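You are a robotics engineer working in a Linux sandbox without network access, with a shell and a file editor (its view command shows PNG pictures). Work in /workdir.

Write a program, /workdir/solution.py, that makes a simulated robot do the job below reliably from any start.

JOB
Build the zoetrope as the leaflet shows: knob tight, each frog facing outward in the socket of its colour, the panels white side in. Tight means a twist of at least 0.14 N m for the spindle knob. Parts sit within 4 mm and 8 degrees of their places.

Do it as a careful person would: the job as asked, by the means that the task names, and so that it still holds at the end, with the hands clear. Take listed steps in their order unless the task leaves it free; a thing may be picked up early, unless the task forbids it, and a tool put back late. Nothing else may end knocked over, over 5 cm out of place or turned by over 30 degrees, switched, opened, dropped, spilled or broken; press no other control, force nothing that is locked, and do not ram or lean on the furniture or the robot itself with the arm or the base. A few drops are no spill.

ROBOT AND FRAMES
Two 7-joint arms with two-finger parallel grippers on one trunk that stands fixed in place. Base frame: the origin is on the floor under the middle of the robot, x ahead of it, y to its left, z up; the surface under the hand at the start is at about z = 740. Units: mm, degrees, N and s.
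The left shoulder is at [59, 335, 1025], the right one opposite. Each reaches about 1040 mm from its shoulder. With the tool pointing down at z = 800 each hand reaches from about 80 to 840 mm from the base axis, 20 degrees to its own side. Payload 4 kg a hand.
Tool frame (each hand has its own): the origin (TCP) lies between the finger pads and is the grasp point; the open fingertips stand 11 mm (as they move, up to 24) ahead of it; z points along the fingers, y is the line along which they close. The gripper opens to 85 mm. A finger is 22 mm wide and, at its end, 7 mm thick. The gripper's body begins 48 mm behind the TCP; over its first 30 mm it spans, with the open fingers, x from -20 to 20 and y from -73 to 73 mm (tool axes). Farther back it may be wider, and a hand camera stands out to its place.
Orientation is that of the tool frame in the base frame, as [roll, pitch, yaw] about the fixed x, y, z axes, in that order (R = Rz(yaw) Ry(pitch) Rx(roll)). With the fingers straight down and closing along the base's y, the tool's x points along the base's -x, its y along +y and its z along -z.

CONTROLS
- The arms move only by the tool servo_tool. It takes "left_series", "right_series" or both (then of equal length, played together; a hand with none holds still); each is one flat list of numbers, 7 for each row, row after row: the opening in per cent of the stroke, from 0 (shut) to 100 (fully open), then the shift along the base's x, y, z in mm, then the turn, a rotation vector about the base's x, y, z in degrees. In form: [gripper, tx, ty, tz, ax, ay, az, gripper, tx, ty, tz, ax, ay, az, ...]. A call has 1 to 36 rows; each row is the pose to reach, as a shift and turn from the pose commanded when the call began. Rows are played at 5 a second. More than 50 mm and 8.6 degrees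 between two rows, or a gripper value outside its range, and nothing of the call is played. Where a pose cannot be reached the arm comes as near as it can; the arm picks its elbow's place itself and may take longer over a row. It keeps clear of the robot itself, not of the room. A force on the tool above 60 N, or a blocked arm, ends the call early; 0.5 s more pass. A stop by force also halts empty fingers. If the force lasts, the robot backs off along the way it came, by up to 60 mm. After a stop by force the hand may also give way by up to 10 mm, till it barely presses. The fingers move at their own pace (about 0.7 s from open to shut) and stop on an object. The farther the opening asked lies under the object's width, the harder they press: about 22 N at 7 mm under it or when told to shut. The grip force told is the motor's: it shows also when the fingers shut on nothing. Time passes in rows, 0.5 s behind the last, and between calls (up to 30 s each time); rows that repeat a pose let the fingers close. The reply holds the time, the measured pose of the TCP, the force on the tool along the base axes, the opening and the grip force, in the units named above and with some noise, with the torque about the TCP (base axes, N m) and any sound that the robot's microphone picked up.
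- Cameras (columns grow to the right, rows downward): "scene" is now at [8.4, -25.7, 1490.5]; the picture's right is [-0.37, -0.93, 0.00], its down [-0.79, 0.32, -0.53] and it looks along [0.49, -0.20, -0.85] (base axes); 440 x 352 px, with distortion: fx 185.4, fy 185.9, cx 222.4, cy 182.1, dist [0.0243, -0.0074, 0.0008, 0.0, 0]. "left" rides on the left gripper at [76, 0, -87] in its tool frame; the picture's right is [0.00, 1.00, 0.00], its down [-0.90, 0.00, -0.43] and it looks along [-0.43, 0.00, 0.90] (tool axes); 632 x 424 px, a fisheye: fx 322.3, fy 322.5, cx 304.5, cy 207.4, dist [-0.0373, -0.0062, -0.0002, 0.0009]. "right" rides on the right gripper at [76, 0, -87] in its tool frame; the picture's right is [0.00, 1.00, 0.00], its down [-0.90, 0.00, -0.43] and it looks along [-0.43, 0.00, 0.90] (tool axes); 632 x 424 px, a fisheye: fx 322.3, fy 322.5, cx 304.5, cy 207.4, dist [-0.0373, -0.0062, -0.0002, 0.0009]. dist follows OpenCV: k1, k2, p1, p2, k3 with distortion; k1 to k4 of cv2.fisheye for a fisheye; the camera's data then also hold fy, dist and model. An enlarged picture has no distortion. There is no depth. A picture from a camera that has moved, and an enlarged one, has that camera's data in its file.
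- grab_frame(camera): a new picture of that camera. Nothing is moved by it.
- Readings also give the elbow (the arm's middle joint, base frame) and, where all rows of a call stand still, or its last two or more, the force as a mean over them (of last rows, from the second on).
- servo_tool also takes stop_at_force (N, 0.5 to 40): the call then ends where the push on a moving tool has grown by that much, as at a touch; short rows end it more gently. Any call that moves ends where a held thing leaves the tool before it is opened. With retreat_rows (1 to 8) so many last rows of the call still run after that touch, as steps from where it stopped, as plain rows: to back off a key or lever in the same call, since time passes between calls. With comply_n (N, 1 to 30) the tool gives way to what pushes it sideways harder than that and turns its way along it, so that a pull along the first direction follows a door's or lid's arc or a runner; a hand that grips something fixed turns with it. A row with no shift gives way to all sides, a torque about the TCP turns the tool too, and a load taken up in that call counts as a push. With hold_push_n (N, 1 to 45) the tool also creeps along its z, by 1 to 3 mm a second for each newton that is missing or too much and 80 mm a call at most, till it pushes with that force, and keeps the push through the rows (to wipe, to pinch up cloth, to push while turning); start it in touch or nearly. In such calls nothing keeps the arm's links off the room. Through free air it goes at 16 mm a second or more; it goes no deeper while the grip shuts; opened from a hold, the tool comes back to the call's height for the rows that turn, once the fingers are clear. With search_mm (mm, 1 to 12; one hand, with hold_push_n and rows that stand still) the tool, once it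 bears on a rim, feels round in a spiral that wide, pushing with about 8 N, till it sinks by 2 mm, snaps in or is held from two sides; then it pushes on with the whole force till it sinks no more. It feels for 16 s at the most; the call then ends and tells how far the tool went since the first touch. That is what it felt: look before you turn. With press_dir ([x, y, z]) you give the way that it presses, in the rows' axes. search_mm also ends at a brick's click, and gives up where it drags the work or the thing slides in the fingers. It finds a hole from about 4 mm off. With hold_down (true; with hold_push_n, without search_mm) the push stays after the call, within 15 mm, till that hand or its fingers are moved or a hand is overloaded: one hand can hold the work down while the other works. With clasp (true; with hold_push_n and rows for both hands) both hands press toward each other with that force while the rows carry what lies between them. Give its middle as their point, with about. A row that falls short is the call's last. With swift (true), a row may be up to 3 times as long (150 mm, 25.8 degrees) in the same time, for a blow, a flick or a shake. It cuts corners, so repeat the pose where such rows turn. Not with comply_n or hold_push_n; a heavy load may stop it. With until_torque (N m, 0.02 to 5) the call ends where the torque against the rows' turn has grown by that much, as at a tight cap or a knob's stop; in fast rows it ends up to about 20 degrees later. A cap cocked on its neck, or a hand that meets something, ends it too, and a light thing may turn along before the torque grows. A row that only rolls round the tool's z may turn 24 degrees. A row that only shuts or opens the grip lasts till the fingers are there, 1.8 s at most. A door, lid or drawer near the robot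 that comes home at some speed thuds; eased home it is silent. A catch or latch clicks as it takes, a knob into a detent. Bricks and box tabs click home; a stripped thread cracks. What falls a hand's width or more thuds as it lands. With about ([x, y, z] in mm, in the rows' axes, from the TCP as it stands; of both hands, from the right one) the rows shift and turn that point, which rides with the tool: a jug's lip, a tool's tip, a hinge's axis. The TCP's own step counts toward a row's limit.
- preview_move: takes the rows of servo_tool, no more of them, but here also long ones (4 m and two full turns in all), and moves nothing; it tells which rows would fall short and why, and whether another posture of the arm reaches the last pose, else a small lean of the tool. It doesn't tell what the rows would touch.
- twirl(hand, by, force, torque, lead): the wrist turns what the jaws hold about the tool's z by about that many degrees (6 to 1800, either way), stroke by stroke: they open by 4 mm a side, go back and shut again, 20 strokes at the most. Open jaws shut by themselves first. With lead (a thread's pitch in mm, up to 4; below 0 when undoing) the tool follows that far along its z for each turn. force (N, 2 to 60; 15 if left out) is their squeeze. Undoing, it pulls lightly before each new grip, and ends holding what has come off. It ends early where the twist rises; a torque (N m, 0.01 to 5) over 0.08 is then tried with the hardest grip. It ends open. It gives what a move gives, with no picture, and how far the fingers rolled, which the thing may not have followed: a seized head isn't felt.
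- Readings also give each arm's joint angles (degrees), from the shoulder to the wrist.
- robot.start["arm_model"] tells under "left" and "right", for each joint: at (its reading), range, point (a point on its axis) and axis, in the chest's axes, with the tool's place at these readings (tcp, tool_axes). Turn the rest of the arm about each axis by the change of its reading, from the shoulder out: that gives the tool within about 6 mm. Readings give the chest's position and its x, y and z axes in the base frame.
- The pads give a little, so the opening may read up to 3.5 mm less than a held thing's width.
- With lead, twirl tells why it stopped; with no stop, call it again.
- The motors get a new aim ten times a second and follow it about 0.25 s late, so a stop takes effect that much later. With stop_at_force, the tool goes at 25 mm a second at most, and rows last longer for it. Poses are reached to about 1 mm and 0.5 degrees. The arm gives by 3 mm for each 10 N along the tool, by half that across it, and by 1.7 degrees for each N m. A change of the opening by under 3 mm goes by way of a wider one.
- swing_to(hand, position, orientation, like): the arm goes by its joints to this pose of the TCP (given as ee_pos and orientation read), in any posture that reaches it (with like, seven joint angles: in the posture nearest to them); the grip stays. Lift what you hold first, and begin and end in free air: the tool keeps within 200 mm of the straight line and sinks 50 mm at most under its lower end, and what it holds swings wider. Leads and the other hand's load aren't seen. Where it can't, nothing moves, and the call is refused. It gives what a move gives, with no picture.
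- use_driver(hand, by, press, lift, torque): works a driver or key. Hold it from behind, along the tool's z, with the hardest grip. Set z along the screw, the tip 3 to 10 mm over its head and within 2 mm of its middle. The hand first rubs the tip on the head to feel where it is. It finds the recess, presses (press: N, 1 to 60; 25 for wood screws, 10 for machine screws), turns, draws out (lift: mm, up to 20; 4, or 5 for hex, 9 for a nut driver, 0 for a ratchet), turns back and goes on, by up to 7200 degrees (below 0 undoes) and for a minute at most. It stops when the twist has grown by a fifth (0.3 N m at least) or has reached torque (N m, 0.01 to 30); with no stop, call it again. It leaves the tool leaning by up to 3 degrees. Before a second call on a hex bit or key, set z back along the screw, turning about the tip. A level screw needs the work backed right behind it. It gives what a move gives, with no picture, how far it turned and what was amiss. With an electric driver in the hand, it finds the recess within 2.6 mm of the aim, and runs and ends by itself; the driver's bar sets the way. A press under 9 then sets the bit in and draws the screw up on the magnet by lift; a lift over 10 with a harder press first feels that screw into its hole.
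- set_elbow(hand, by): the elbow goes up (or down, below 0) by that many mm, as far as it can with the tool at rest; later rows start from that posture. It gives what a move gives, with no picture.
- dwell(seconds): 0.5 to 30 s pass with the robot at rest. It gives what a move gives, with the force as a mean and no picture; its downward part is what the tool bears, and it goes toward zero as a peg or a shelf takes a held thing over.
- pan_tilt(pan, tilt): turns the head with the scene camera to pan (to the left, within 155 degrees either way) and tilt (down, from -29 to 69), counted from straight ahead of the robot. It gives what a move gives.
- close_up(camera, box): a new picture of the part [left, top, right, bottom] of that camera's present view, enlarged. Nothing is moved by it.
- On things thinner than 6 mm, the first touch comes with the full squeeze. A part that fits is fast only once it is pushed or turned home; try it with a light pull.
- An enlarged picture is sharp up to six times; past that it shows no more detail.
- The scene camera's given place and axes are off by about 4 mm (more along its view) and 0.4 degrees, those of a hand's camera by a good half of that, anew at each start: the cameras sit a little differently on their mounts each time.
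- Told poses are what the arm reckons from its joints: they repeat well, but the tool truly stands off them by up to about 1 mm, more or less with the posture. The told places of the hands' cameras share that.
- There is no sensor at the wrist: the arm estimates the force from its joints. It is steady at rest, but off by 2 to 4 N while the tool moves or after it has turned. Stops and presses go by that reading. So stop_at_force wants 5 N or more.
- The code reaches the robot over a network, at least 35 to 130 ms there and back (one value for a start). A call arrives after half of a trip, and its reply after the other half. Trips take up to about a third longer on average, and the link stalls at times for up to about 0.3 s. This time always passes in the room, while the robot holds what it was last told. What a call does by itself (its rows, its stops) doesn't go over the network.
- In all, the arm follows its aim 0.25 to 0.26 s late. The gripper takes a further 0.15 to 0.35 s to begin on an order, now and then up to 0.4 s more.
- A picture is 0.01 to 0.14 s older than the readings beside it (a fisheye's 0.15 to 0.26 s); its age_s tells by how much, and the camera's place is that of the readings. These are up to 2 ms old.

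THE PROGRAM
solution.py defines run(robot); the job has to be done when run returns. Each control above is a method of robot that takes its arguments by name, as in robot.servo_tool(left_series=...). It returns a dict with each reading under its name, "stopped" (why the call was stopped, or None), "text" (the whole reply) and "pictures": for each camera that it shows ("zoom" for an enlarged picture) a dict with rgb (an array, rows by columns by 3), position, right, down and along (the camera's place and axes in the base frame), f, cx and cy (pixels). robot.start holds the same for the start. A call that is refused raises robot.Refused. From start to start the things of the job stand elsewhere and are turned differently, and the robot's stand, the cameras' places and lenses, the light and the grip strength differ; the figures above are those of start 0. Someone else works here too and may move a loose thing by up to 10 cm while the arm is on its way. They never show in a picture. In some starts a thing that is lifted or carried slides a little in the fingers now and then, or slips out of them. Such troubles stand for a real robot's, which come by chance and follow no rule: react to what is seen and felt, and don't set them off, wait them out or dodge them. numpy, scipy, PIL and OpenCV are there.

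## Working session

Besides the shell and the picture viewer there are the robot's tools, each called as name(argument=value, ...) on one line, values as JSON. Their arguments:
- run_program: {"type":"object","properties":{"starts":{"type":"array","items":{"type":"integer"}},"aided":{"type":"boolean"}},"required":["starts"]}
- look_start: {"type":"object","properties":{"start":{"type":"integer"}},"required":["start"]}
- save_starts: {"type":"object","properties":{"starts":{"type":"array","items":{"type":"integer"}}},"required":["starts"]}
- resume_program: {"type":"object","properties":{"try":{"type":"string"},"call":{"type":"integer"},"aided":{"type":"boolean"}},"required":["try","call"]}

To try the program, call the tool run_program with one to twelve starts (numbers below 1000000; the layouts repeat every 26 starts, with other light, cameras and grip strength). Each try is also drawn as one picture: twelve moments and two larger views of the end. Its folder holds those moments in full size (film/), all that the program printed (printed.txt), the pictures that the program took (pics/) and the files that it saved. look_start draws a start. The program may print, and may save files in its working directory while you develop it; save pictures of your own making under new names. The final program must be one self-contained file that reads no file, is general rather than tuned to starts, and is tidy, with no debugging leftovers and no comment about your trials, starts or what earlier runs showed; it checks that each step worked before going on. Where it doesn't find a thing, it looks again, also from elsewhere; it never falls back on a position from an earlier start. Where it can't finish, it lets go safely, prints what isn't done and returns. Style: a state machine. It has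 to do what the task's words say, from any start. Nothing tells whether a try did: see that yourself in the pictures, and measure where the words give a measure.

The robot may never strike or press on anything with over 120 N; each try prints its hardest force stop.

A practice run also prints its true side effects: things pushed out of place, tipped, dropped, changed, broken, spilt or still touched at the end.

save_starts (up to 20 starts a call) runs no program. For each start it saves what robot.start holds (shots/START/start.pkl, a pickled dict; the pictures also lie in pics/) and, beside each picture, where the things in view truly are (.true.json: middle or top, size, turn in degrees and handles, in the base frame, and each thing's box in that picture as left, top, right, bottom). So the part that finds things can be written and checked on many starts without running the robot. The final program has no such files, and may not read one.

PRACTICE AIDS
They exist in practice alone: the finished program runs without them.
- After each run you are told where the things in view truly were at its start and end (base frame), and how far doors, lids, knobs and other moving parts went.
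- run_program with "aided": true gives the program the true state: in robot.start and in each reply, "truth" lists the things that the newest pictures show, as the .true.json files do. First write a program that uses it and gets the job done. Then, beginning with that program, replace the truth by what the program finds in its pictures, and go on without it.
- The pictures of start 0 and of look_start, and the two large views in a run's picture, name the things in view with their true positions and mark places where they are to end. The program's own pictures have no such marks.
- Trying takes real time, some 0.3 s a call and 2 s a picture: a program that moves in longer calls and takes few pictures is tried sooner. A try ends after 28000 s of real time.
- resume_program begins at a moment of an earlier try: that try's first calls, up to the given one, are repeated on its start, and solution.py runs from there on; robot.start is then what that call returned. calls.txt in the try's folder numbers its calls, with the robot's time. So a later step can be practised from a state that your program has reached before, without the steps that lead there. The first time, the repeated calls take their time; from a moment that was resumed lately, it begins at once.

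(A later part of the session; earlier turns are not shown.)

```bash
cd /workdir && cat tools/debug.py tools/exp.sh tools/final.sh tools/replay.py tools/lib.py
```

```text
# ---- development-only tracing, left out of the final build
import time as _time, pickle as _pickle, os as _os, traceback as _tb, builtins as _bi
np.set_printoptions(precision=1,suppress=True,linewidth=200)
_LOG=None
def _log(*a):
    if _LOG: _bi.print(*a,file=_LOG,flush=True)
    else: _bi.print(*a)
def print(*a): _log('!!',*a)
def _pp(p): return 'None' if p is None else '[%.1f %.1f %.1f] y%.1f t%.1f'%(*p.p,p.yaw,p.tilt)
class _Trace:
    def __init__(s,robot):
        s._r=robot;s.start=dict(robot.start);s.Refused=robot.Refused;s.n=0;s.t0=_time.time();s.rec=[];s.t=0
        if 'arm_model' not in s.start: s.start['arm_model']=_ARM
        s.start.setdefault('pictures',{});s.start.pop('truth',None)
        s.rec.append(('start',{},s.strip(s.start)))
    def strip(s,r): return {**r,'pictures':{c:{k:v for k,v in p.items() if k!='rgb'} for c,p in r.get('pictures',{}).items()}}
    def __getattr__(s,name):
        f=getattr(s._r,name)
        def g(**k):
            s.n+=1
            try: r=f(**k)
            except s.Refused as e:
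                s.rec.append((name,k,str(e)));_log(f"  #{s.n} {name} REFUSED {e}");raise
            x=s.strip(r)
            if name not in('close_up','grab_frame'): x.pop('truth',None)
            s.rec.append((name,k,x));r.pop('truth',None);s.t=r.get('time',s.t)
            if name in('close_up','grab_frame'): _log(f"  #{s.n} pic {k.get('camera')}");return r
            if name=='preview_move':
                if 'short' in r['text']: _log(f"  #{s.n} preview {r['text'][:200]}")
                return r
            h=k.get('hand') or ('left' if 'left_series' in k else 'right')
            ex={a:(b[:90] if isinstance(b,str) else b) for a,b in r.items() if not a.startswith(('left_','right_','chest','head','stopped in')) and 'joints allow' not in a and a not in('text','truth','pictures','time') and b is not None}
            op={a:b for a,b in k.items() if not a.endswith('series') and a not in('hand','position','like','orientation','press_dir')}
            _log(f"  #{s.n} t{r['time']} {name[:5]} {h[0]} {r[h+'_ee_pos']} {r[h+'_orientation']} F{r[h+'_contact_force']} T{r[h+'_torque'][2]} w{r[h+'_grip_width']} q{[int(v) for v in r[h+'_joint angles']]} {op or ''} {ex or ''}".replace(', ',','))
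            return r
        return g
def _spy(name):
    f=globals()[name]
    def g(*a,**k):
        r=f(*a,**k)
        if name=='refit':
            part,pose,axes=a[1:4];_log('    refit %s m%.2f d%s r%s'%(part.name,r.merit,(r.pose(part.handle)-pose(part.handle))@axes,turn_vector(r.pose.R@pose.R.T)@axes),'tip',(r.pose.p-pose.p)@axes)
        else: _log('    %s m%.2f %s'%(name,r.merit,_pp(r.pose)))
        return r
    globals()[name]=g
for _n in('refit','mount_error','find_fixture'): _spy(_n)
def _P(p): return None if p is None else (p.R.tolist(),p.p.tolist())
def _U(p): return None if p is None else Pose(*p)
def _snap(b):
    plain=lambda o:{k:(v.item() if isinstance(v,np.generic) else v) for k,v in vars(o).items() if isinstance(v,(int,float,bool,np.generic,type(None))) and k not in('pose','part','held')}
    return dict(things={t.name:(_P(t.pose),plain(t)) for t in b.scene.things},me=plain(b),part=b.part and b.part.name,arm=b.arm.side,held=_P(b.held),
      plans=[(float(p.cost),p.arm.side,(_P(p.grasp.tool),)+tuple(float(v) for v in p.grasp[1:]),p.station,float(p.spin),p.direct) for p in b.plans[:12]],
      cams={c.name:_P(c.error) for c in [b.rig.head]+[a.camera for a in b.arms]},open={a.side:float(a.opening) for a in b.arms})
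def _restore(b,s):
    for t in b.scene.things:
        p,d=s['things'][t.name];t.pose=_U(p);vars(t).update(d)
        if t.name==s['part']: b.part=t
    vars(b).update(s['me']);b.arm=b.rig.arms[s['arm']];b.held=_U(s['held'])
    b.plans=[Plan(c,b.rig.arms[a],Grasp(_U(g[0]),*g[1:]),st,sp,d) for c,a,g,st,sp,d in s['plans']]
    for c in [b.rig.head]+[a.camera for a in b.arms]: c.error=_U(s['cams'][c.name])
    for a in b.arms: a.opening=s['open'][a.side]
class _Builder(Builder):
    snaps=[];events=[];stop=None
    def step(b,state):
        tr=b.rig.robot;b.snaps.append((state.name,tr.n,_snap(b)))
        _log(f"== {len(b.snaps)-1} {state.name} {b.part.name if b.part else ''} {b.arm.side} t{tr.t} w{_time.time()-tr.t0:.0f}",_pp(b.part.pose)+' m%.2f'%b.part.merit if b.part else '',
             'c%.1f st%s spin%s'%(b.plans[0].cost,b.plans[0].station,b.plans[0].spin) if b.plans and state.name in('PICK','SPIN','INSERT') else '')
        if b.stop and b.stop(state): return State.DONE
        try: n=super().step(state)
        except Exception: _log(_tb.format_exc());b.events.append('CRASH '+state.name);return State.DONE
        if n is State.RECOVER: b.events.append(state.name[:4].lower()+':'+(b.part.name.replace(' frog','').replace('anel ','') if b.part else ''))
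        if tr.t>_TMAX: b.events.append('TIMEOUT');return State.DONE
        return n
    def look_at_platter(b,arm):
        o=b.scene.platter.pose;super().look_at_platter(arm);n=b.scene.platter.pose;_log('    platter',_pp(n),'d',n.p-o.p,'%.1f'%wrap(n.yaw-o.yaw))
_TMAX=2400;_RESUME=None;_STOP=None
def run(robot):
    global _LOG
    _LOG=open('trace.txt','w');tr=_Trace(robot);b=_Builder(tr)
    if _STOP: b.stop=lambda st:_STOP(b,st)
    try:
        if _RESUME:
            _restore(b,_RESUME[2]);st=State[_RESUME[0]]
            while st is not State.DONE: st=b.step(st)
        else: b.run()
    finally: _pickle.dump(dict(rec=tr.rec,snaps=b.snaps,events=b.events),open('rec.pkl','wb'))
    _bi.print(sum(p.fitted for p in b.scene.parts),'fitted',' '.join(b.events)[:300])
_ARM={'left': {'at': [-7.93, 28.61, -38.62, 84.0, 18.15, 73.77, 147.64], 'range': [[-175.0, 175.0], [-126.0, 126.0], [-175.0, 175.0], [2.0, 145.0], [-175.0, 175.0], [-117.0, 117.0], [-175.0, 175.0]], 'point': [[60.0, 330.0, -128.4], [59.3, 335.3, 0.0], [158.2, 355.5, 184.7], [255.2, 364.0, 371.3], [421.4, 251.5, 314.8], [507.2, 196.9, 285.1], [507.0, 196.9, 117.6]], 'axis': [[0.0, 0.0, -1.0], [-0.138, 0.9904, 0.0], [0.4743, 0.0661, 0.8779], [0.4349, 0.8494, -0.2989], [0.8108, -0.5138, -0.2804], [0.5353, 0.8447, 0.0001], [-0.0007, 0.0006, -1.0]], 'slides': [False, False, False, False, False, False, False], 'tcp': [506.9, 197.0, -24.4], 'tool_axes': [[-1.0, 0.0, 0.0007], [0.0, 1.0, 0.0006], [-0.0007, 0.0006, -1.0]]}, 'right': {'at': [-25.84, 32.58, -65.46, 83.33, 29.63, 82.77, 140.15], 'range': [[-175.0, 175.0], [-126.0, 126.0], [-175.0, 175.0], [2.0, 145.0], [-175.0, 175.0], [-117.0, 117.0], [-175.0, 175.0]], 'point': [[60.0, -330.0, -128.4], [57.7, -334.8, 0.0], [156.9, -390.0, 177.3], [255.6, -434.8, 357.7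], [411.3, -298.1, 334.9], [492.1, -230.7, 321.7], [492.2, -230.5, 154.2]], 'axis': [[0.0, 0.0, 1.0], [0.4358, 0.9, 0.0], [-0.4847, 0.2347, -0.8426], [-0.5088, 0.7079, 0.4899], [-0.7629, -0.6344, 0.1243], [-0.6395, 0.7688, -0.0009], [-0.0018, -0.0004, 1.0]], 'slides': [False, False, False, False, False, False, False], 'tcp': [492.5, -230.5, 12.2], 'tool_axes': [[-1.0, 0.0017, -0.0018], [0.0017, 1.0, 0.0004], [0.0018, 0.0004, -1.0]]}}
#!/bin/bash
# builds solution.py from src + tracing + the experiment on stdin
cd /workdir; (for f in src/*.py; do cat $f; echo; echo; done; cat tools/debug.py; cat) > solution.py; python3 -m py_compile solution.py
#!/bin/bash
cd /workdir; python3 - <<'P'
import glob
open('solution.py','w').write('\n\n\n'.join(open(f).read().strip('\n') for f in sorted(glob.glob('src/*.py')))+'\n')
P
python3 -m py_compile solution.py; wc -l solution.py
"""replay.py RUN START SNAP : reruns one state offline on the recorded replies"""
from lib import *
import lib
exec(compile(open('/workdir/tools/debug.py').read(),'debug','exec'),lib.__dict__)
from lib import *
from lib import _restore,_snap,_pp,_Builder
class End(Exception): pass
class Rep:
    class Refused(Exception): pass
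    def __init__(s,run,start):
        s.dir='/workdir/runs/%03d_start%d'%(run,start);D=pickle.load(open(s.dir+'/rec.pkl','rb'));s.rec,s.snaps,s.events=D['rec'],D['snaps'],D['events'];s.n=0;s.start=s.full(0);s.t=0;s.t0=0;s.views=[]
    def full(s,n):
        r=dict(s.rec[n][2]);r['pictures']={c:{**p,'rgb':np.array(Image.open('%s/pics/%03d_%s.png'%(s.dir,s.picno(n),c)).convert('RGB'))} for c,p in r['pictures'].items() if n==0 or s.rec[n][0] in('close_up','grab_frame')};return r
    def picno(s,n):
        if n==0: return 0
        if not hasattr(s,'map'):
            s.map={}
            for c in('zoom','left','right','scene'):
                fs=sorted(int(os.path.basename(f).split('_')[0]) for f in glob.glob(s.dir+'/pics/*_%s.png'%c));fs=[f for f in fs if f]
                s.map.update(zip([i for i,x in enumerate(s.rec) if i and isinstance(x[2],dict) and c in x[2]['pictures']],fs))
        return s.map[n]
    def __getattr__(s,name):
        if name.startswith('_') or name=='map': raise AttributeError
        def g(**k):
            if name=='preview_move' and (s.n+1>=len(s.rec) or s.rec[s.n+1][0]!=name): return dict(text='ok')
            while s.n+1<len(s.rec) and s.rec[s.n+1][0]!=name and s.rec[s.n+1][0]=='preview_move': s.n+=1
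            if s.n+1>=len(s.rec) or s.rec[s.n+1][0]!=name: raise End(name)
            s.n+=1
            if isinstance(s.rec[s.n][2],str): raise s.Refused(s.rec[s.n][2])
            return s.full(s.n)
        return g
    def at(s,k):
        s.n=0;b=Builder(s);name,n,sn=s.snaps[k];_restore(b,sn);s.n=n
        for x in s.rec[1:n+1]:
            if x[0] not in('close_up','grab_frame','preview_move') and isinstance(x[2],dict): b.rig.reading.update(x[2])
        h=[i for i in range(1,n+1) if s.rec[i][0]=='grab_frame' and s.rec[i][1]['camera']=='scene']
        if h: b.rig.head.lens=View(s.full(h[-1])['pictures']['scene'])
        s.views=[]
        for c in [b.rig.head]+[a.camera for a in b.arms]:
            def z(p,r,c=c): v=Camera.zoom(c,p,r);s.views.append(v);return v
            c.zoom=z
        return b,State[name]
    def step(s,k):
        b,st=s.at(k)
        try: r=b.step(st)
        except End as e: r='end at '+str(e)
        return b,r
def overlay(v,things,r=.8):
    im=v.rgb.copy()
    if v.blind is not None: im[cv2.morphologyEx(v.blind,cv2.MORPH_GRADIENT,np.ones((2,2),np.uint8))>0]=(255,0,255)
    for t in things:
        if t.pose:
            e=t.pose(t.edges(t.pose,v)[:,0]);draw(v,e[v.shows(v.project(e))],im,r=r)
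    return im
from builtins import print
if __name__=='__main__':
    R=Rep(int(sys.argv[1]),int(sys.argv[2]));ims=[];lb=[]
    for k in sys.argv[3:]:
        b,r=R.step(int(k));print(k,R.snaps[int(k)][0],'->',r,_pp(b.part.pose) if b.part else '')
        for v in R.views[-6:]: ims.append(overlay(v,[b.part,b.scene.platter] if b.part else b.scene.things));lb.append(k+' '+R.snaps[int(k)][0])
    if ims: sheet('a',ims,3,.8,lb)
import glob,json,sys,os,pickle,time
for _f in sorted(glob.glob('/workdir/src/*.py')): exec(compile(open(_f).read(),_f,'exec'))
from PIL import Image
np.set_printoptions(precision=2,suppress=True,linewidth=170)
def loadpic(f):
    d=json.load(open(f[:-4]+'.json'));d['rgb']=np.array(Image.open(f).convert('RGB'));return d
def rundir(n): return glob.glob('/workdir/runs/%03d_*'%n)[0]
def zooms(n): return sorted(glob.glob(rundir(n)+'/pics/*zoom.png'),key=lambda f:int(os.path.basename(f).split('_')[0]))
def draw(view,pts,im=None,col=(0,255,0),r=1):
    im=view.rgb.copy() if im is None else im
    for u in view.project(np.asarray(pts).reshape(-1,3)):
        if np.abs(u).max()<5000: cv2.circle(im,tuple(int(v) for v in np.round(u*16)),int(16*r),col,-1,cv2.LINE_AA,4)
    return im
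def sheet(out,ims,cols=3,scale=1.0,labels=None):
    ims=[cv2.resize(i if i.ndim==3 else np.dstack([i]*3),None,fx=scale,fy=scale,interpolation=cv2.INTER_AREA if scale<1 else cv2.INTER_CUBIC) for i in ims]
    h=max(i.shape[0] for i in ims);w=max(i.shape[1] for i in ims);cols=min(cols,len(ims))
    W=np.zeros((h*((len(ims)+cols-1)//cols),w*cols,3),np.uint8)
    for k,i in enumerate(ims):
        W[h*(k//cols):h*(k//cols)+i.shape[0],w*(k%cols):w*(k%cols)+i.shape[1]]=i
        cv2.putText(W,str(labels[k] if labels else k),(w*(k%cols)+3,h*(k//cols)+13),0,0.45,(255,255,0),1,cv2.LINE_AA)
    Image.fromarray(W).save('/workdir/pics/'+out+'.png')
def dataset(n=14):
    for d in sorted(glob.glob('/workdir/runs/%03d_*'%n)):
        Z=sorted(glob.glob(d+'/pics/*zoom.png'));D=pickle.load(open(d+'/data.pkl','rb'));D['dir']=d;D['start']=int(d.split('start')[1]);D['Z']=Z
        D['view']=lambda i,D=D:View(loadpic(D['Z'][i]),Pose(*D['cal'][D['log'][i][1]][:2]) if D['log'][i][1]!='scene' else Pose())
        yield D
HT={43:0,53:1,65:2,75:3,79:4,72:5,60:6,48:7}
```

```bash
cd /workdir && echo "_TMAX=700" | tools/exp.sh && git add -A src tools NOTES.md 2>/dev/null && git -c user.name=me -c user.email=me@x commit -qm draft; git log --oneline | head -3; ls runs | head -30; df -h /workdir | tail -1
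```

```text
002_start1
004_start1
005_start1
006_start8
007_start8
008_start0
008_start1
008_start5
008_start9
009_start8
010_start8
011_start8
012_start8
013_start8
014_start27
014_start30
014_start31
014_start36
014_start38
014_start40
014_start41
014_start42
014_start44
014_start46
014_start49
014_start50
015_start16
/dev/vda        252G  2.0G   80G   3% /bash: git: command not found
```

run_program(starts=[8,34])

```text
start 8: the program ran to its end; ended at 707 s after 312 calls; force stops 0; side effects: none; picture: runs/016_start8/film.png
truly, at the start (base frame, mm): zoetrope foot middle [406.0, -210.0, 781.0], turned -66.0 degrees; zoetrope platter middle [495.0, -567.0, 771.0], turned -104.0 degrees; hopping frog middle [552.0, 284.0, 761.0], turned 87.0 degrees; drum panel middle [351.0, 189.0, 801.0], turned -93.0 degrees; hopping frog middle [640.0, -94.0, 767.0], turned -5.0 degrees; drum panel middle [389.0, 187.0, 801.0], turned -93.0 degrees; hopping frog middle [630.0, -192.0, 773.0], turned 58.0 degrees; drum panel middle [427.0, 185.0, 801.0], turned -93.0 degrees; hopping frog middle [310.0, 65.0, 777.0], turned -27.0 degrees; drum panel middle [465.0, 183.0, 801.0], turned -93.0 degrees; hopping frog middle [687.0, 148.0, 779.0], turned 126.0 degrees; drum panel middle [503.0, 181.0, 801.0], turned -93.0 degrees; hopping frog middle [365.0, 35.0, 787.0], turned -50.0 degrees; drum panel middle [541.0, 179.0, 801.0], turned -93.0 degrees; hopping frog middle [478.0, 89.0, 781.0], turned 6.0 degrees; drum panel middle [579.0, 177.0, 801.0], turned -93.0 degrees
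truly, at the end (base frame, mm): zoetrope foot middle [406.0, -210.0, 781.0], turned -66.0 degrees; zoetrope platter middle [406.0, -210.0, 792.0], turned -97.0 degrees; hopping frog middle [340.0, -203.0, 799.0], turned -94.0 degrees; drum panel middle [351.0, 189.0, 801.0], turned -93.0 degrees; hopping frog middle [353.0, -251.0, 805.0], turned -52.0 degrees; drum panel middle [389.0, 187.0, 801.0], turned -93.0 degrees; hopping frog middle [398.0, -276.0, 811.0], turned -7.0 degrees; drum panel middle [427.0, 185.0, 801.0], turned -93.0 degrees; hopping frog middle [310.0, 65.0, 777.0], turned -27.0 degrees; drum panel middle [465.0, 183.0, 801.0], turned -93.0 degrees; hopping frog middle [471.0, -218.0, 817.0], turned 84.0 degrees; drum panel middle [503.0, 181.0, 801.0], turned -93.0 degrees; hopping frog middle [365.0, 35.0, 787.0], turned -50.0 degrees; drum panel middle [541.0, 179.0, 801.0], turned -93.0 degrees; hopping frog middle [475.0, 0.0, 781.0], turned 174.0 degrees; drum panel middle [579.0, 177.0, 801.0], turned -93.0 degrees
7 fitted tigh:knob loca:purple inse:purple inse:purple TIMEOUT

start 34: the program ran to its end; ended at 714 s after 312 calls; force stops 0; side effects: zoe frog red is still touched; picture: runs/016_start34/film.png
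truly, at the start (base frame, mm): zoetrope foot middle [406.0, -210.0, 781.0], turned -66.0 degrees; zoetrope platter middle [495.0, -567.0, 771.0], turned -104.0 degrees; hopping frog middle [552.0, 284.0, 761.0], turned 87.0 degrees; drum panel middle [351.0, 189.0, 801.0], turned -93.0 degrees; hopping frog middle [640.0, -94.0, 767.0], turned -5.0 degrees; drum panel middle [389.0, 187.0, 801.0], turned -93.0 degrees; hopping frog middle [630.0, -192.0, 773.0], turned 58.0 degrees; drum panel middle [427.0, 185.0, 801.0], turned -93.0 degrees; hopping frog middle [310.0, 65.0, 777.0], turned -27.0 degrees; drum panel middle [465.0, 183.0, 801.0], turned -93.0 degrees; hopping frog middle [687.0, 148.0, 779.0], turned 126.0 degrees; drum panel middle [503.0, 181.0, 801.0], turned -93.0 degrees; hopping frog middle [365.0, 35.0, 787.0], turned -50.0 degrees; drum panel middle [541.0, 179.0, 801.0], turned -93.0 degrees; hopping frog middle [478.0, 89.0, 781.0], turned 6.0 degrees; drum panel middle [579.0, 177.0, 801.0], turned -93.0 degrees
truly, at the end (base frame, mm): zoetrope foot middle [406.0, -210.0, 781.0], turned -66.0 degrees; zoetrope platter middle [406.0, -210.0, 792.0], turned -91.0 degrees; hopping frog middle [341.0, -210.0, 814.0], turned -90.0 degrees; drum panel middle [351.0, 189.0, 801.0], turned -93.0 degrees; hopping frog middle [358.0, -256.0, 805.0], turned -46.0 degrees; drum panel middle [389.0, 187.0, 801.0], turned -93.0 degrees; hopping frog middle [406.0, -276.0, 811.0], turned -1.0 degrees; drum panel middle [427.0, 185.0, 801.0], turned -93.0 degrees; hopping frog middle [452.0, -258.0, 815.0], turned 44.0 degrees; drum panel middle [465.0, 183.0, 801.0], turned -93.0 degrees; hopping frog middle [472.0, -211.0, 817.0], turned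 89.0 degrees; drum panel middle [503.0, 181.0, 801.0], turned -93.0 degrees; hopping frog middle [453.0, -164.0, 814.0], turned 134.0 degrees; drum panel middle [541.0, 179.0, 801.0], turned -93.0 degrees; hopping frog middle [407.0, -145.0, 808.0], turned 179.0 degrees; drum panel middle [579.0, 177.0, 801.0], turned -93.0 degrees
9 fitted TIMEOUT
```

```bash
cd /workdir && mkdir -p backup && cp -r src backup/src_016 && grep -v '^  #' runs/016_start8/trace.txt | cut -c1-150 | head -190
```

```text
== 0 PREPARE  right t0 w0  
    mount_error m0.99 [-1.5 1.3 -1.7] y0.2 t0.2
    mount_error m0.99 [-1.2 1.7 -1.5] y-0.0 t0.2
    mount_error m0.97 [1.4 0.6 -3.1] y-0.2 t0.1
    mount_error m0.96 [0.8 1.1 -2.7] y-0.3 t0.5
== 1 SURVEY  right t20.9 w19  
    find_fixture m0.88 [716.9 -247.3 740.0] y-8.5 t0.0
    find_fixture m0.88 [404.4 -210.9 740.0] y-0.0 t0.0
    find_fixture m0.56 [484.3 181.4 740.0] y-3.2 t0.0
    find_fixture m0.71 [405.1 -210.9 740.0] y0.0 t0.0
    find_fixture m0.28 [478.7 -499.7 740.0] y-4.4 t0.0
== 2 CHOOSE  right t55.1 w74  
== 3 LOCATE platter right t55.1 w74 [496.4 -574.2 740.0] y165.0 t0.0 m0.00 
== 4 PLAN platter right t74.3 w90 [493.9 -568.8 751.2] y166.2 t0.4 m0.77 
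== 5 PICK platter right t74.3 w90 [493.9 -568.8 751.2] y166.2 t0.4 m0.77 c0.0 stNone spin0.0
    refit platter m0.88 d[-0.6 -0.9  0.1] r[ 0.2 -0.1 -0. ] tip [-0.7 -1.   0.1]
== 6 CARRY platter right t90.4 w102 [494.7 -568.0 751.2] y166.2 t0.2 m0.77 
    refit platter m0.78 d[-0.2 -0.3  0.2] r[-0.2 -0.1  0.4] tip [-0.2 -0.3  0.2]
    refit platter m0.77 d[0.4 0.  0. ] r[-0. -0.  0.] tip [0.3 0.1 0. ]
== 7 INSERT platter right t97.1 w110 [404.9 -211.6 837.0] y176.2 t0.1 m0.77 c0.0 stNone spin0.0
== 8 RELEASE platter right t103.5 w115 [406.2 -211.3 772.3] y176.1 t0.0 m0.77 
    platter [405.7 -210.8 771.5] y176.7 t0.0 d [-0.5  0.4 -0.8] 0.7
== 9 CHOOSE platter right t107.8 w119 [405.7 -210.8 771.5] y176.7 t0.0 m0.77 
== 10 LOCATE knob right t107.8 w119 [579.2 -392.8 751.0] y0.0 t0.0 m0.53 
== 11 PLAN knob right t111.5 w124 [579.6 -392.0 750.1] y-0.0 t0.0 m0.65 
== 12 PICK knob right t111.5 w124 [579.6 -392.0 750.1] y-0.0 t0.0 m0.65 c0.0 stNone spin0.0
    refit knob m0.80 d[-0.1  0.2 -0. ] r[-0.  -0.  -0.1] tip [-0.1  0.2 -0. ]
== 13 CARRY knob right t125.0 w133 [579.4 -392.2 750.1] y0.1 t0.0 m0.65 
    platter [405.5 -211.7 771.6] y176.6 t0.0 d [-0.2 -0.9  0.1] -0.1
    refit knob m0.89 d[ 0.2  0.4 -0.4] r[-0.   0.5  0. ] tip [ 0.3  0.4 -0.4]
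    platter [405.5 -211.6 771.6] y176.7 t0.0 d [-0.   0.1 -0. ] 0.0
    refit knob m0.91 d[ 0.1 -0.  -0.3] r[-0.1  0.1  0. ] tip [ 0.1 -0.  -0.3]
== 14 INSERT knob right t131.6 w143 [405.9 -211.9 835.6] y0.1 t0.5 m0.65 c0.0 stNone spin0.0
== 15 TIGHTEN knob right t133.5 w145 [405.6 -211.2 818.5] y0.1 t0.2 m0.65 
    refit knob m0.30 d[0.1 0.3 2.1] r[-0.  0. -0.] tip [0.1 0.3 2.1]
!! tighten: the knob is no longer on the spindle
== 16 RECOVER knob right t184.6 w192 [405.6 -211.3 818.0] y-0.0 t0.0 m0.65 
== 17 CHOOSE knob right t186.6 w193 [405.6 -211.3 818.0] y-0.0 t0.0 m0.65 
== 18 LOCATE knob right t186.6 w193 [405.6 -211.3 818.0] y-0.0 t0.0 m0.65 
== 19 PLAN knob right t202.0 w207 [407.5 -211.2 817.2] y0.0 t0.0 m0.75 
== 20 PICK knob right t202.0 w207 [407.5 -211.2 817.2] y0.0 t0.0 m0.75 c0.0 stNone spin0.0
    refit knob m0.90 d[-1.   1.6 -0. ] r[-0.  0.  0.] tip [-0.9  1.6 -0. ]
== 21 TIGHTEN knob right t221.2 w222 [406.1 -209.9 817.2] y-0.0 t0.0 m0.75 
    refit knob m0.66 d[0.3 0.  2.4] r[-0.  0.  0.] tip [0.3 0.  2.4]
    refit knob m0.64 d[ 0.4  0.2 -0.6] r[-0.  0.  0.] tip [ 0.4  0.2 -0.6]
== 22 RELEASE knob right t368.4 w368 [405.9 -211.3 814.2] y0.0 t0.0 m0.75 
    platter [405.5 -210.6 771.7] y176.6 t0.0 d [-0.   0.9  0.1] -0.1
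    refit knob m0.89 d[0.  0.2 0.1] r[-0.2  0.1 -0.5] tip [0.  0.2 0.1]
== 23 CHOOSE knob right t370.4 w371 [405.5 -210.5 812.8] y-0.5 t0.2 m0.75 
== 24 LOCATE orange frog right t370.4 w374 [643.4 -93.1 740.0] y-94.1 t0.0 m0.85 
== 25 PLAN orange frog right t377.5 w381 [640.5 -93.7 740.7] y-94.5 t0.0 m0.97 
== 26 PICK orange frog right t377.5 w381 [640.5 -93.7 740.7] y-94.5 t0.0 m0.97 c0.0 st1 spin0.0
    refit orange frog m0.98 d[-1.6  0.6  0.1] r[-0.  -0.1  0.2] tip [-1.7  0.6  0.1]
== 27 CARRY orange frog right t395.5 w393 [640.9 -95.5 740.6] y-94.7 t0.1 m0.97 
    platter [406.0 -211.6 771.9] y176.6 t0.0 d [ 0.5 -1.   0.1] 0.0
    refit orange frog m0.95 d[ 0.7  0.3 -0.3] r[-0.8 -1.3  0.4] tip [-0.1  0.8 -0.3]
    platter [406.0 -211.6 772.0] y176.7 t0.0 d [-0.   0.   0.1] 0.0
    refit orange frog m0.82 d[ 0.   0.1 -0.3] r[-0.1 -3.7  0.1] tip [-2.3  0.2 -0.3]
== 28 INSERT orange frog right t406.2 w408 [354.9 -257.5 803.2] y-138.7 t3.6 m0.97 c0.0 st1 spin0.0
== 29 RELEASE orange frog right t412.5 w415 [356.8 -256.5 777.6] y-138.1 t0.3 m0.97 
    platter [406.3 -211.2 771.1] y177.2 t0.0 d [ 0.4  0.4 -0.9] 0.5
    refit orange frog m0.94 d[-0.6 -0.4 -0.1] r[-0.2  0.3 -1. ] tip [-0.7 -0.6 -0.1]
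== 30 CHOOSE orange frog right t416.2 w421 [356.7 -256.1 777.0] y-138.9 t0.4 m0.97 
== 31 LOCATE pink frog left t416.2 w423 [385.0 295.9 740.0] y38.3 t0.0 m0.80 
== 32 PLAN pink frog left t427.3 w438 [384.4 296.1 742.9] y38.1 t0.0 m0.90 
== 33 PICK pink frog left t427.3 w438 [384.4 296.1 742.9] y38.1 t0.0 m0.90 c0.0 st7 spin0.0
    refit pink frog m0.92 d[0.8 0.4 0.2] r[ 0.   0.1 -0.3] tip [0.8 0.4 0.2]
== 34 CARRY pink frog left t451.0 w455 [383.5 295.9 742.7] y38.4 t0.1 m0.90 
    platter [406.0 -210.8 772.5] y177.6 t0.0 d [-0.3  0.4  1.4] 0.4
    refit pink frog m0.91 d[-0.6 -0.   0.8] r[0.  0.1 0.5] tip [-0.5 -0.   0.8]
    platter [406.4 -210.0 772.7] y177.7 t0.0 d [0.4 0.7 0.2] 0.1
    refit pink frog m0.72 d[-0.6 -0.2  0.1] r[ 0.1  6.4 -0.1] tip [ 3.1 -0.3 -0.2]
== 35 INSERT pink frog left t463.1 w475 [363.0 -164.2 803.4] y132.4 t6.3 m0.90 c0.0 st7 spin0.0
== 36 RELEASE pink frog left t465.9 w477 [362.7 -162.5 780.2] y132.8 t0.5 m0.90 
    platter [406.3 -210.5 772.4] y177.8 t0.0 d [-0.1 -0.5 -0.2] 0.1
    refit pink frog m0.88 d[-1.   0.9  0.2] r[-0.1  0.6 -0.2] tip [-1.3  0.8  0.2]
== 37 CHOOSE pink frog left t469.4 w483 [360.1 -161.3 778.6] y132.6 t0.6 m0.90 
== 38 LOCATE yellow frog right t469.4 w485 [629.4 -192.9 740.0] y-31.8 t0.0 m0.93 
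== 39 PLAN yellow frog right t483.0 w498 [628.4 -193.3 743.8] y-31.5 t0.0 m0.94 
== 40 PICK yellow frog right t483.0 w498 [628.4 -193.3 743.8] y-31.5 t0.0 m0.94 c0.0 st2 spin0.0
    refit yellow frog m0.92 d[0.3 1.2 0.2] r[-0.  -0.2  0.5] tip [0.1 1.2 0.2]
== 41 CARRY yellow frog right t504.0 w510 [628.9 -192.2 743.6] y-32.0 t0.2 m0.94 
    platter [406.6 -211.6 771.7] y177.4 t0.0 d [ 0.3 -1.  -0.8] -0.4
    refit yellow frog m0.90 d[-0.1  0.8  1.3] r[-0.1 -1.5  0.1] tip [-1.3  0.8  1.3]
    platter [406.4 -211.5 771.4] y177.4 t0.0 d [-0.2  0.1 -0.2] -0.1
    refit yellow frog m0.71 d[-0.9 -0.1  1. ] r[-0.   0.5  0.1] tip [-0.5 -0.1  1. ]
== 42 INSERT yellow frog right t512.5 w523 [403.3 -278.6 801.8] y-92.5 t0.3 m0.94 c0.0 st2 spin0.0
== 43 RELEASE yellow frog right t515.1 w526 [404.8 -277.2 778.7] y-92.9 t0.2 m0.94 
    platter [406.4 -211.3 771.2] y178.0 t0.0 d [-0.   0.2 -0.2] 0.6
    refit yellow frog m0.86 d[ 0.  -1.   0.2] r[-0.8 -0.  -1.5] tip [ 0.1 -1.7  0.2]
== 44 CHOOSE yellow frog right t518.6 w532 [404.2 -278.9 777.4] y-93.5 t0.8 m0.94 
== 45 LOCATE red frog left t518.6 w534 [555.4 283.4 740.0] y-2.4 t0.0 m0.78 
== 46 PLAN red frog left t531.0 w546 [552.2 283.2 739.0] y-2.3 t0.0 m0.90 
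== 47 PICK red frog left t531.0 w546 [552.2 283.2 739.0] y-2.3 t0.0 m0.90 c12.3 st0 spin0.0
    refit red frog m1.00 d[-0.6  0.2 -0. ] r[ 0.  -0.   0.1] tip [-0.7  0.2 -0. ]
== 48 CARRY red frog left t546.6 w559 [552.4 282.5 739.0] y-2.3 t0.0 m0.90 
    platter [406.3 -209.8 770.9] y178.4 t0.0 d [-0.   1.4 -0.4] 0.4
    refit red frog m1.00 d[ 0.6  1.3 -0.2] r[ 0.4 -0.2 -0.3] tip [ 0.5  1.1 -0.2]
    platter [406.0 -210.1 771.7] y178.3 t0.0 d [-0.3 -0.2  0.8] -0.1
    refit red frog m0.80 d[ 0.2  0.1 -0.2] r[0.2 0.5 0. ] tip [ 0.5  0.1 -0.2]
== 49 INSERT red frog left t560.2 w577 [340.0 -208.9 802.1] y178.2 t0.6 m0.90 c5.5 st0 spin0.0
== 50 RELEASE red frog left t579.8 w605 [340.1 -203.4 777.6] y178.5 t0.7 m0.90 
    platter [406.2 -210.1 771.1] y175.2 t0.0 d [ 0.2 -0.1 -0.6] -3.1
    refit red frog m0.91 d[-0.6  1.3  0.4] r[0.6 0.2 4. ] tip [-0.7  1.7  0.4]
== 51 CHOOSE red frog left t584.7 w613 [339.7 -203.0 777.5] y179.2 t0.6 m0.90 
== 52 LOCATE teal frog left t584.7 w614 [690.0 146.9 740.0] y37.2 t0.0 m0.71 
== 53 PLAN teal frog left t592.2 w621 [687.7 147.6 739.6] y37.0 t0.0 m0.91 
== 54 PICK teal frog left t592.2 w621 [687.7 147.6 739.6] y37.0 t0.0 m0.91 c2.2 st4 spin0.0
    refit teal frog m0.92 d[-0.8  1.   0.1] r[0.1 0.1 0.5] tip [-0.7  0.9  0.1]
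== 55 CARRY teal frog left t606.1 w631 [687.8 148.7 739.6] y36.6 t0.1 m0.91 
    platter [407.0 -210.3 773.2] y175.2 t0.0 d [ 0.8 -0.2  2.2] -0.1
    refit teal frog m0.90 d[-1.2 -0.3 -0.5] r[-0.7  0.2 -0. ] tip [-1.   0.5 -0.5]
    platter [405.8 -210.4 772.5] y175.1 t0.0 d [-1.2 -0.1 -0.8] -0.1
    refit teal frog m0.73 d[0.2 0.2 0.1] r[-0.1  2.2  0.2] tip [2.6 0.3 0. ]
== 56 INSERT teal frog left t615.5 w646 [470.3 -215.9 804.1] y-5.0 t2.5 m0.91 c2.2 st4 spin0.0
== 57 RELEASE teal frog left t620.7 w653 [471.3 -217.2 777.5] y-5.0 t0.1 m0.91 
    platter [405.6 -210.6 772.0] y173.7 t0.0 d [-0.2 -0.3 -0.5] -1.3
    refit teal frog m0.83 d[ 1.8  0.5 -0.4] r[-6.3  3.8 -6.3] tip [-2.8 -6.1  0.1]
== 58 LOCATE teal frog left t624.2 w659 [468.4 -224.0 778.1] y-12.7 t7.4 m0.91 
== 59 PLAN teal frog left t630.4 w670 [471.2 -218.1 779.7] y-4.9 t0.0 m0.91 
== 60 CHOOSE teal frog left t630.4 w670 [471.2 -218.1 779.7] y-4.9 t0.0 m0.91 
== 61 LOCATE purple frog left t630.4 w671 [472.7 92.0 780.1] y-123.5 t99.7 m0.86 
!! locate: the purple frog is not where it was
== 62 RECOVER purple frog left t638.7 w679 [478.6 86.8 751.0] y-83.1 t0.0 m1.01 
== 63 CHOOSE purple frog left t641.7 w681 [478.6 86.8 751.0] y-83.1 t0.0 m1.01 
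== 64 LOCATE purple frog left t641.7 w681 [478.6 86.8 751.0] y-83.1 t0.0 m1.01 
== 65 PLAN purple frog left t644.8 w687 [478.9 86.5 751.1] y-83.1 t0.0 m0.95 
== 66 PICK purple frog left t644.8 w687 [478.9 86.5 751.1] y-83.1 t0.0 m0.95 c0.0 st6 spin0.0
    refit purple frog m0.91 d[ 0.8 -0.1  0.1] r[0.  0.  0.1] tip [ 0.8 -0.1  0.1]
== 67 CARRY purple frog left t664.0 w700 [478.6 87.3 751.0] y-83.2 t0.0 m0.95 
    platter [405.5 -211.0 773.0] y173.9 t0.0 d [-0.  -0.3  1.1] 0.1
    refit purple frog m0.99 d[-0.2 -0.3  0.3] r[ 0.1 -0.2  0. ] tip [-0.3 -0.4  0.3]
    platter [405.4 -210.9 773.2] y173.9 t0.0 d [-0.1  0.1  0.2] 0.0
    refit purple frog m0.76 d[-0.7  0.2  0.3] r[-0.   2.1  0.1] tip [1.  0.2 0.2]
== 68 INSERT purple frog left t677.4 w717 [412.0 -145.9 803.2] y84.0 t2.0 m0.95 c0.0 st6 spin0.0
!! insert: the purple frog ended -1 mm above its seat
== 69 RECOVER purple frog left t680.2 w720 [412.0 -145.9 803.2] y84.0 t2.0 m0.95 
== 70 CARRY purple frog left t683.7 w724 [412.0 -145.9 803.2] y84.0 t2.0 m0.95 
    platter [405.7 -210.7 772.8] y174.7 t0.0 d [ 0.3  0.2 -0.4] 0.8
    refit purple frog m0.92 d[0.5 0.  0.1] r[-0.1 -2.1  0.1] tip [-1.1  0.1  0.2]
    platter [406.3 -210.3 773.2] y174.8 t0.0 d [0.6 0.4 0.4] 0.1
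    refit purple frog m0.76 d[-0.5 -0.1  0.1] r[0.1 0.3 0.1] tip [-0.2 -0.1  0.1]
== 71 INSERT purple frog left t689.6 w735 [411.2 -145.0 803.3] y84.3 t0.6 m0.95 c0.0 st6 spin0.0
!! insert: the purple frog ended -2 mm above its seat
== 72 RECOVER purple frog left t692.4 w738 [411.2 -145.0 803.3] y84.3 t0.6 m0.95 
== 73 SET_ASIDE purple frog left t695.8 w741 [411.2 -145.0 803.3] y84.3 t0.6 m0.95 
    refit purple frog m0.95 d[0.1 0.  0. ] r[-0.1 -1.2  0. ] tip [-0.9  0.1  0.1]
!! Not done: green frog, blue frog, purple frog, panel 1, panel 2, panel 3, panel 4, panel 5, panel 6, panel 7, panel 8.
```

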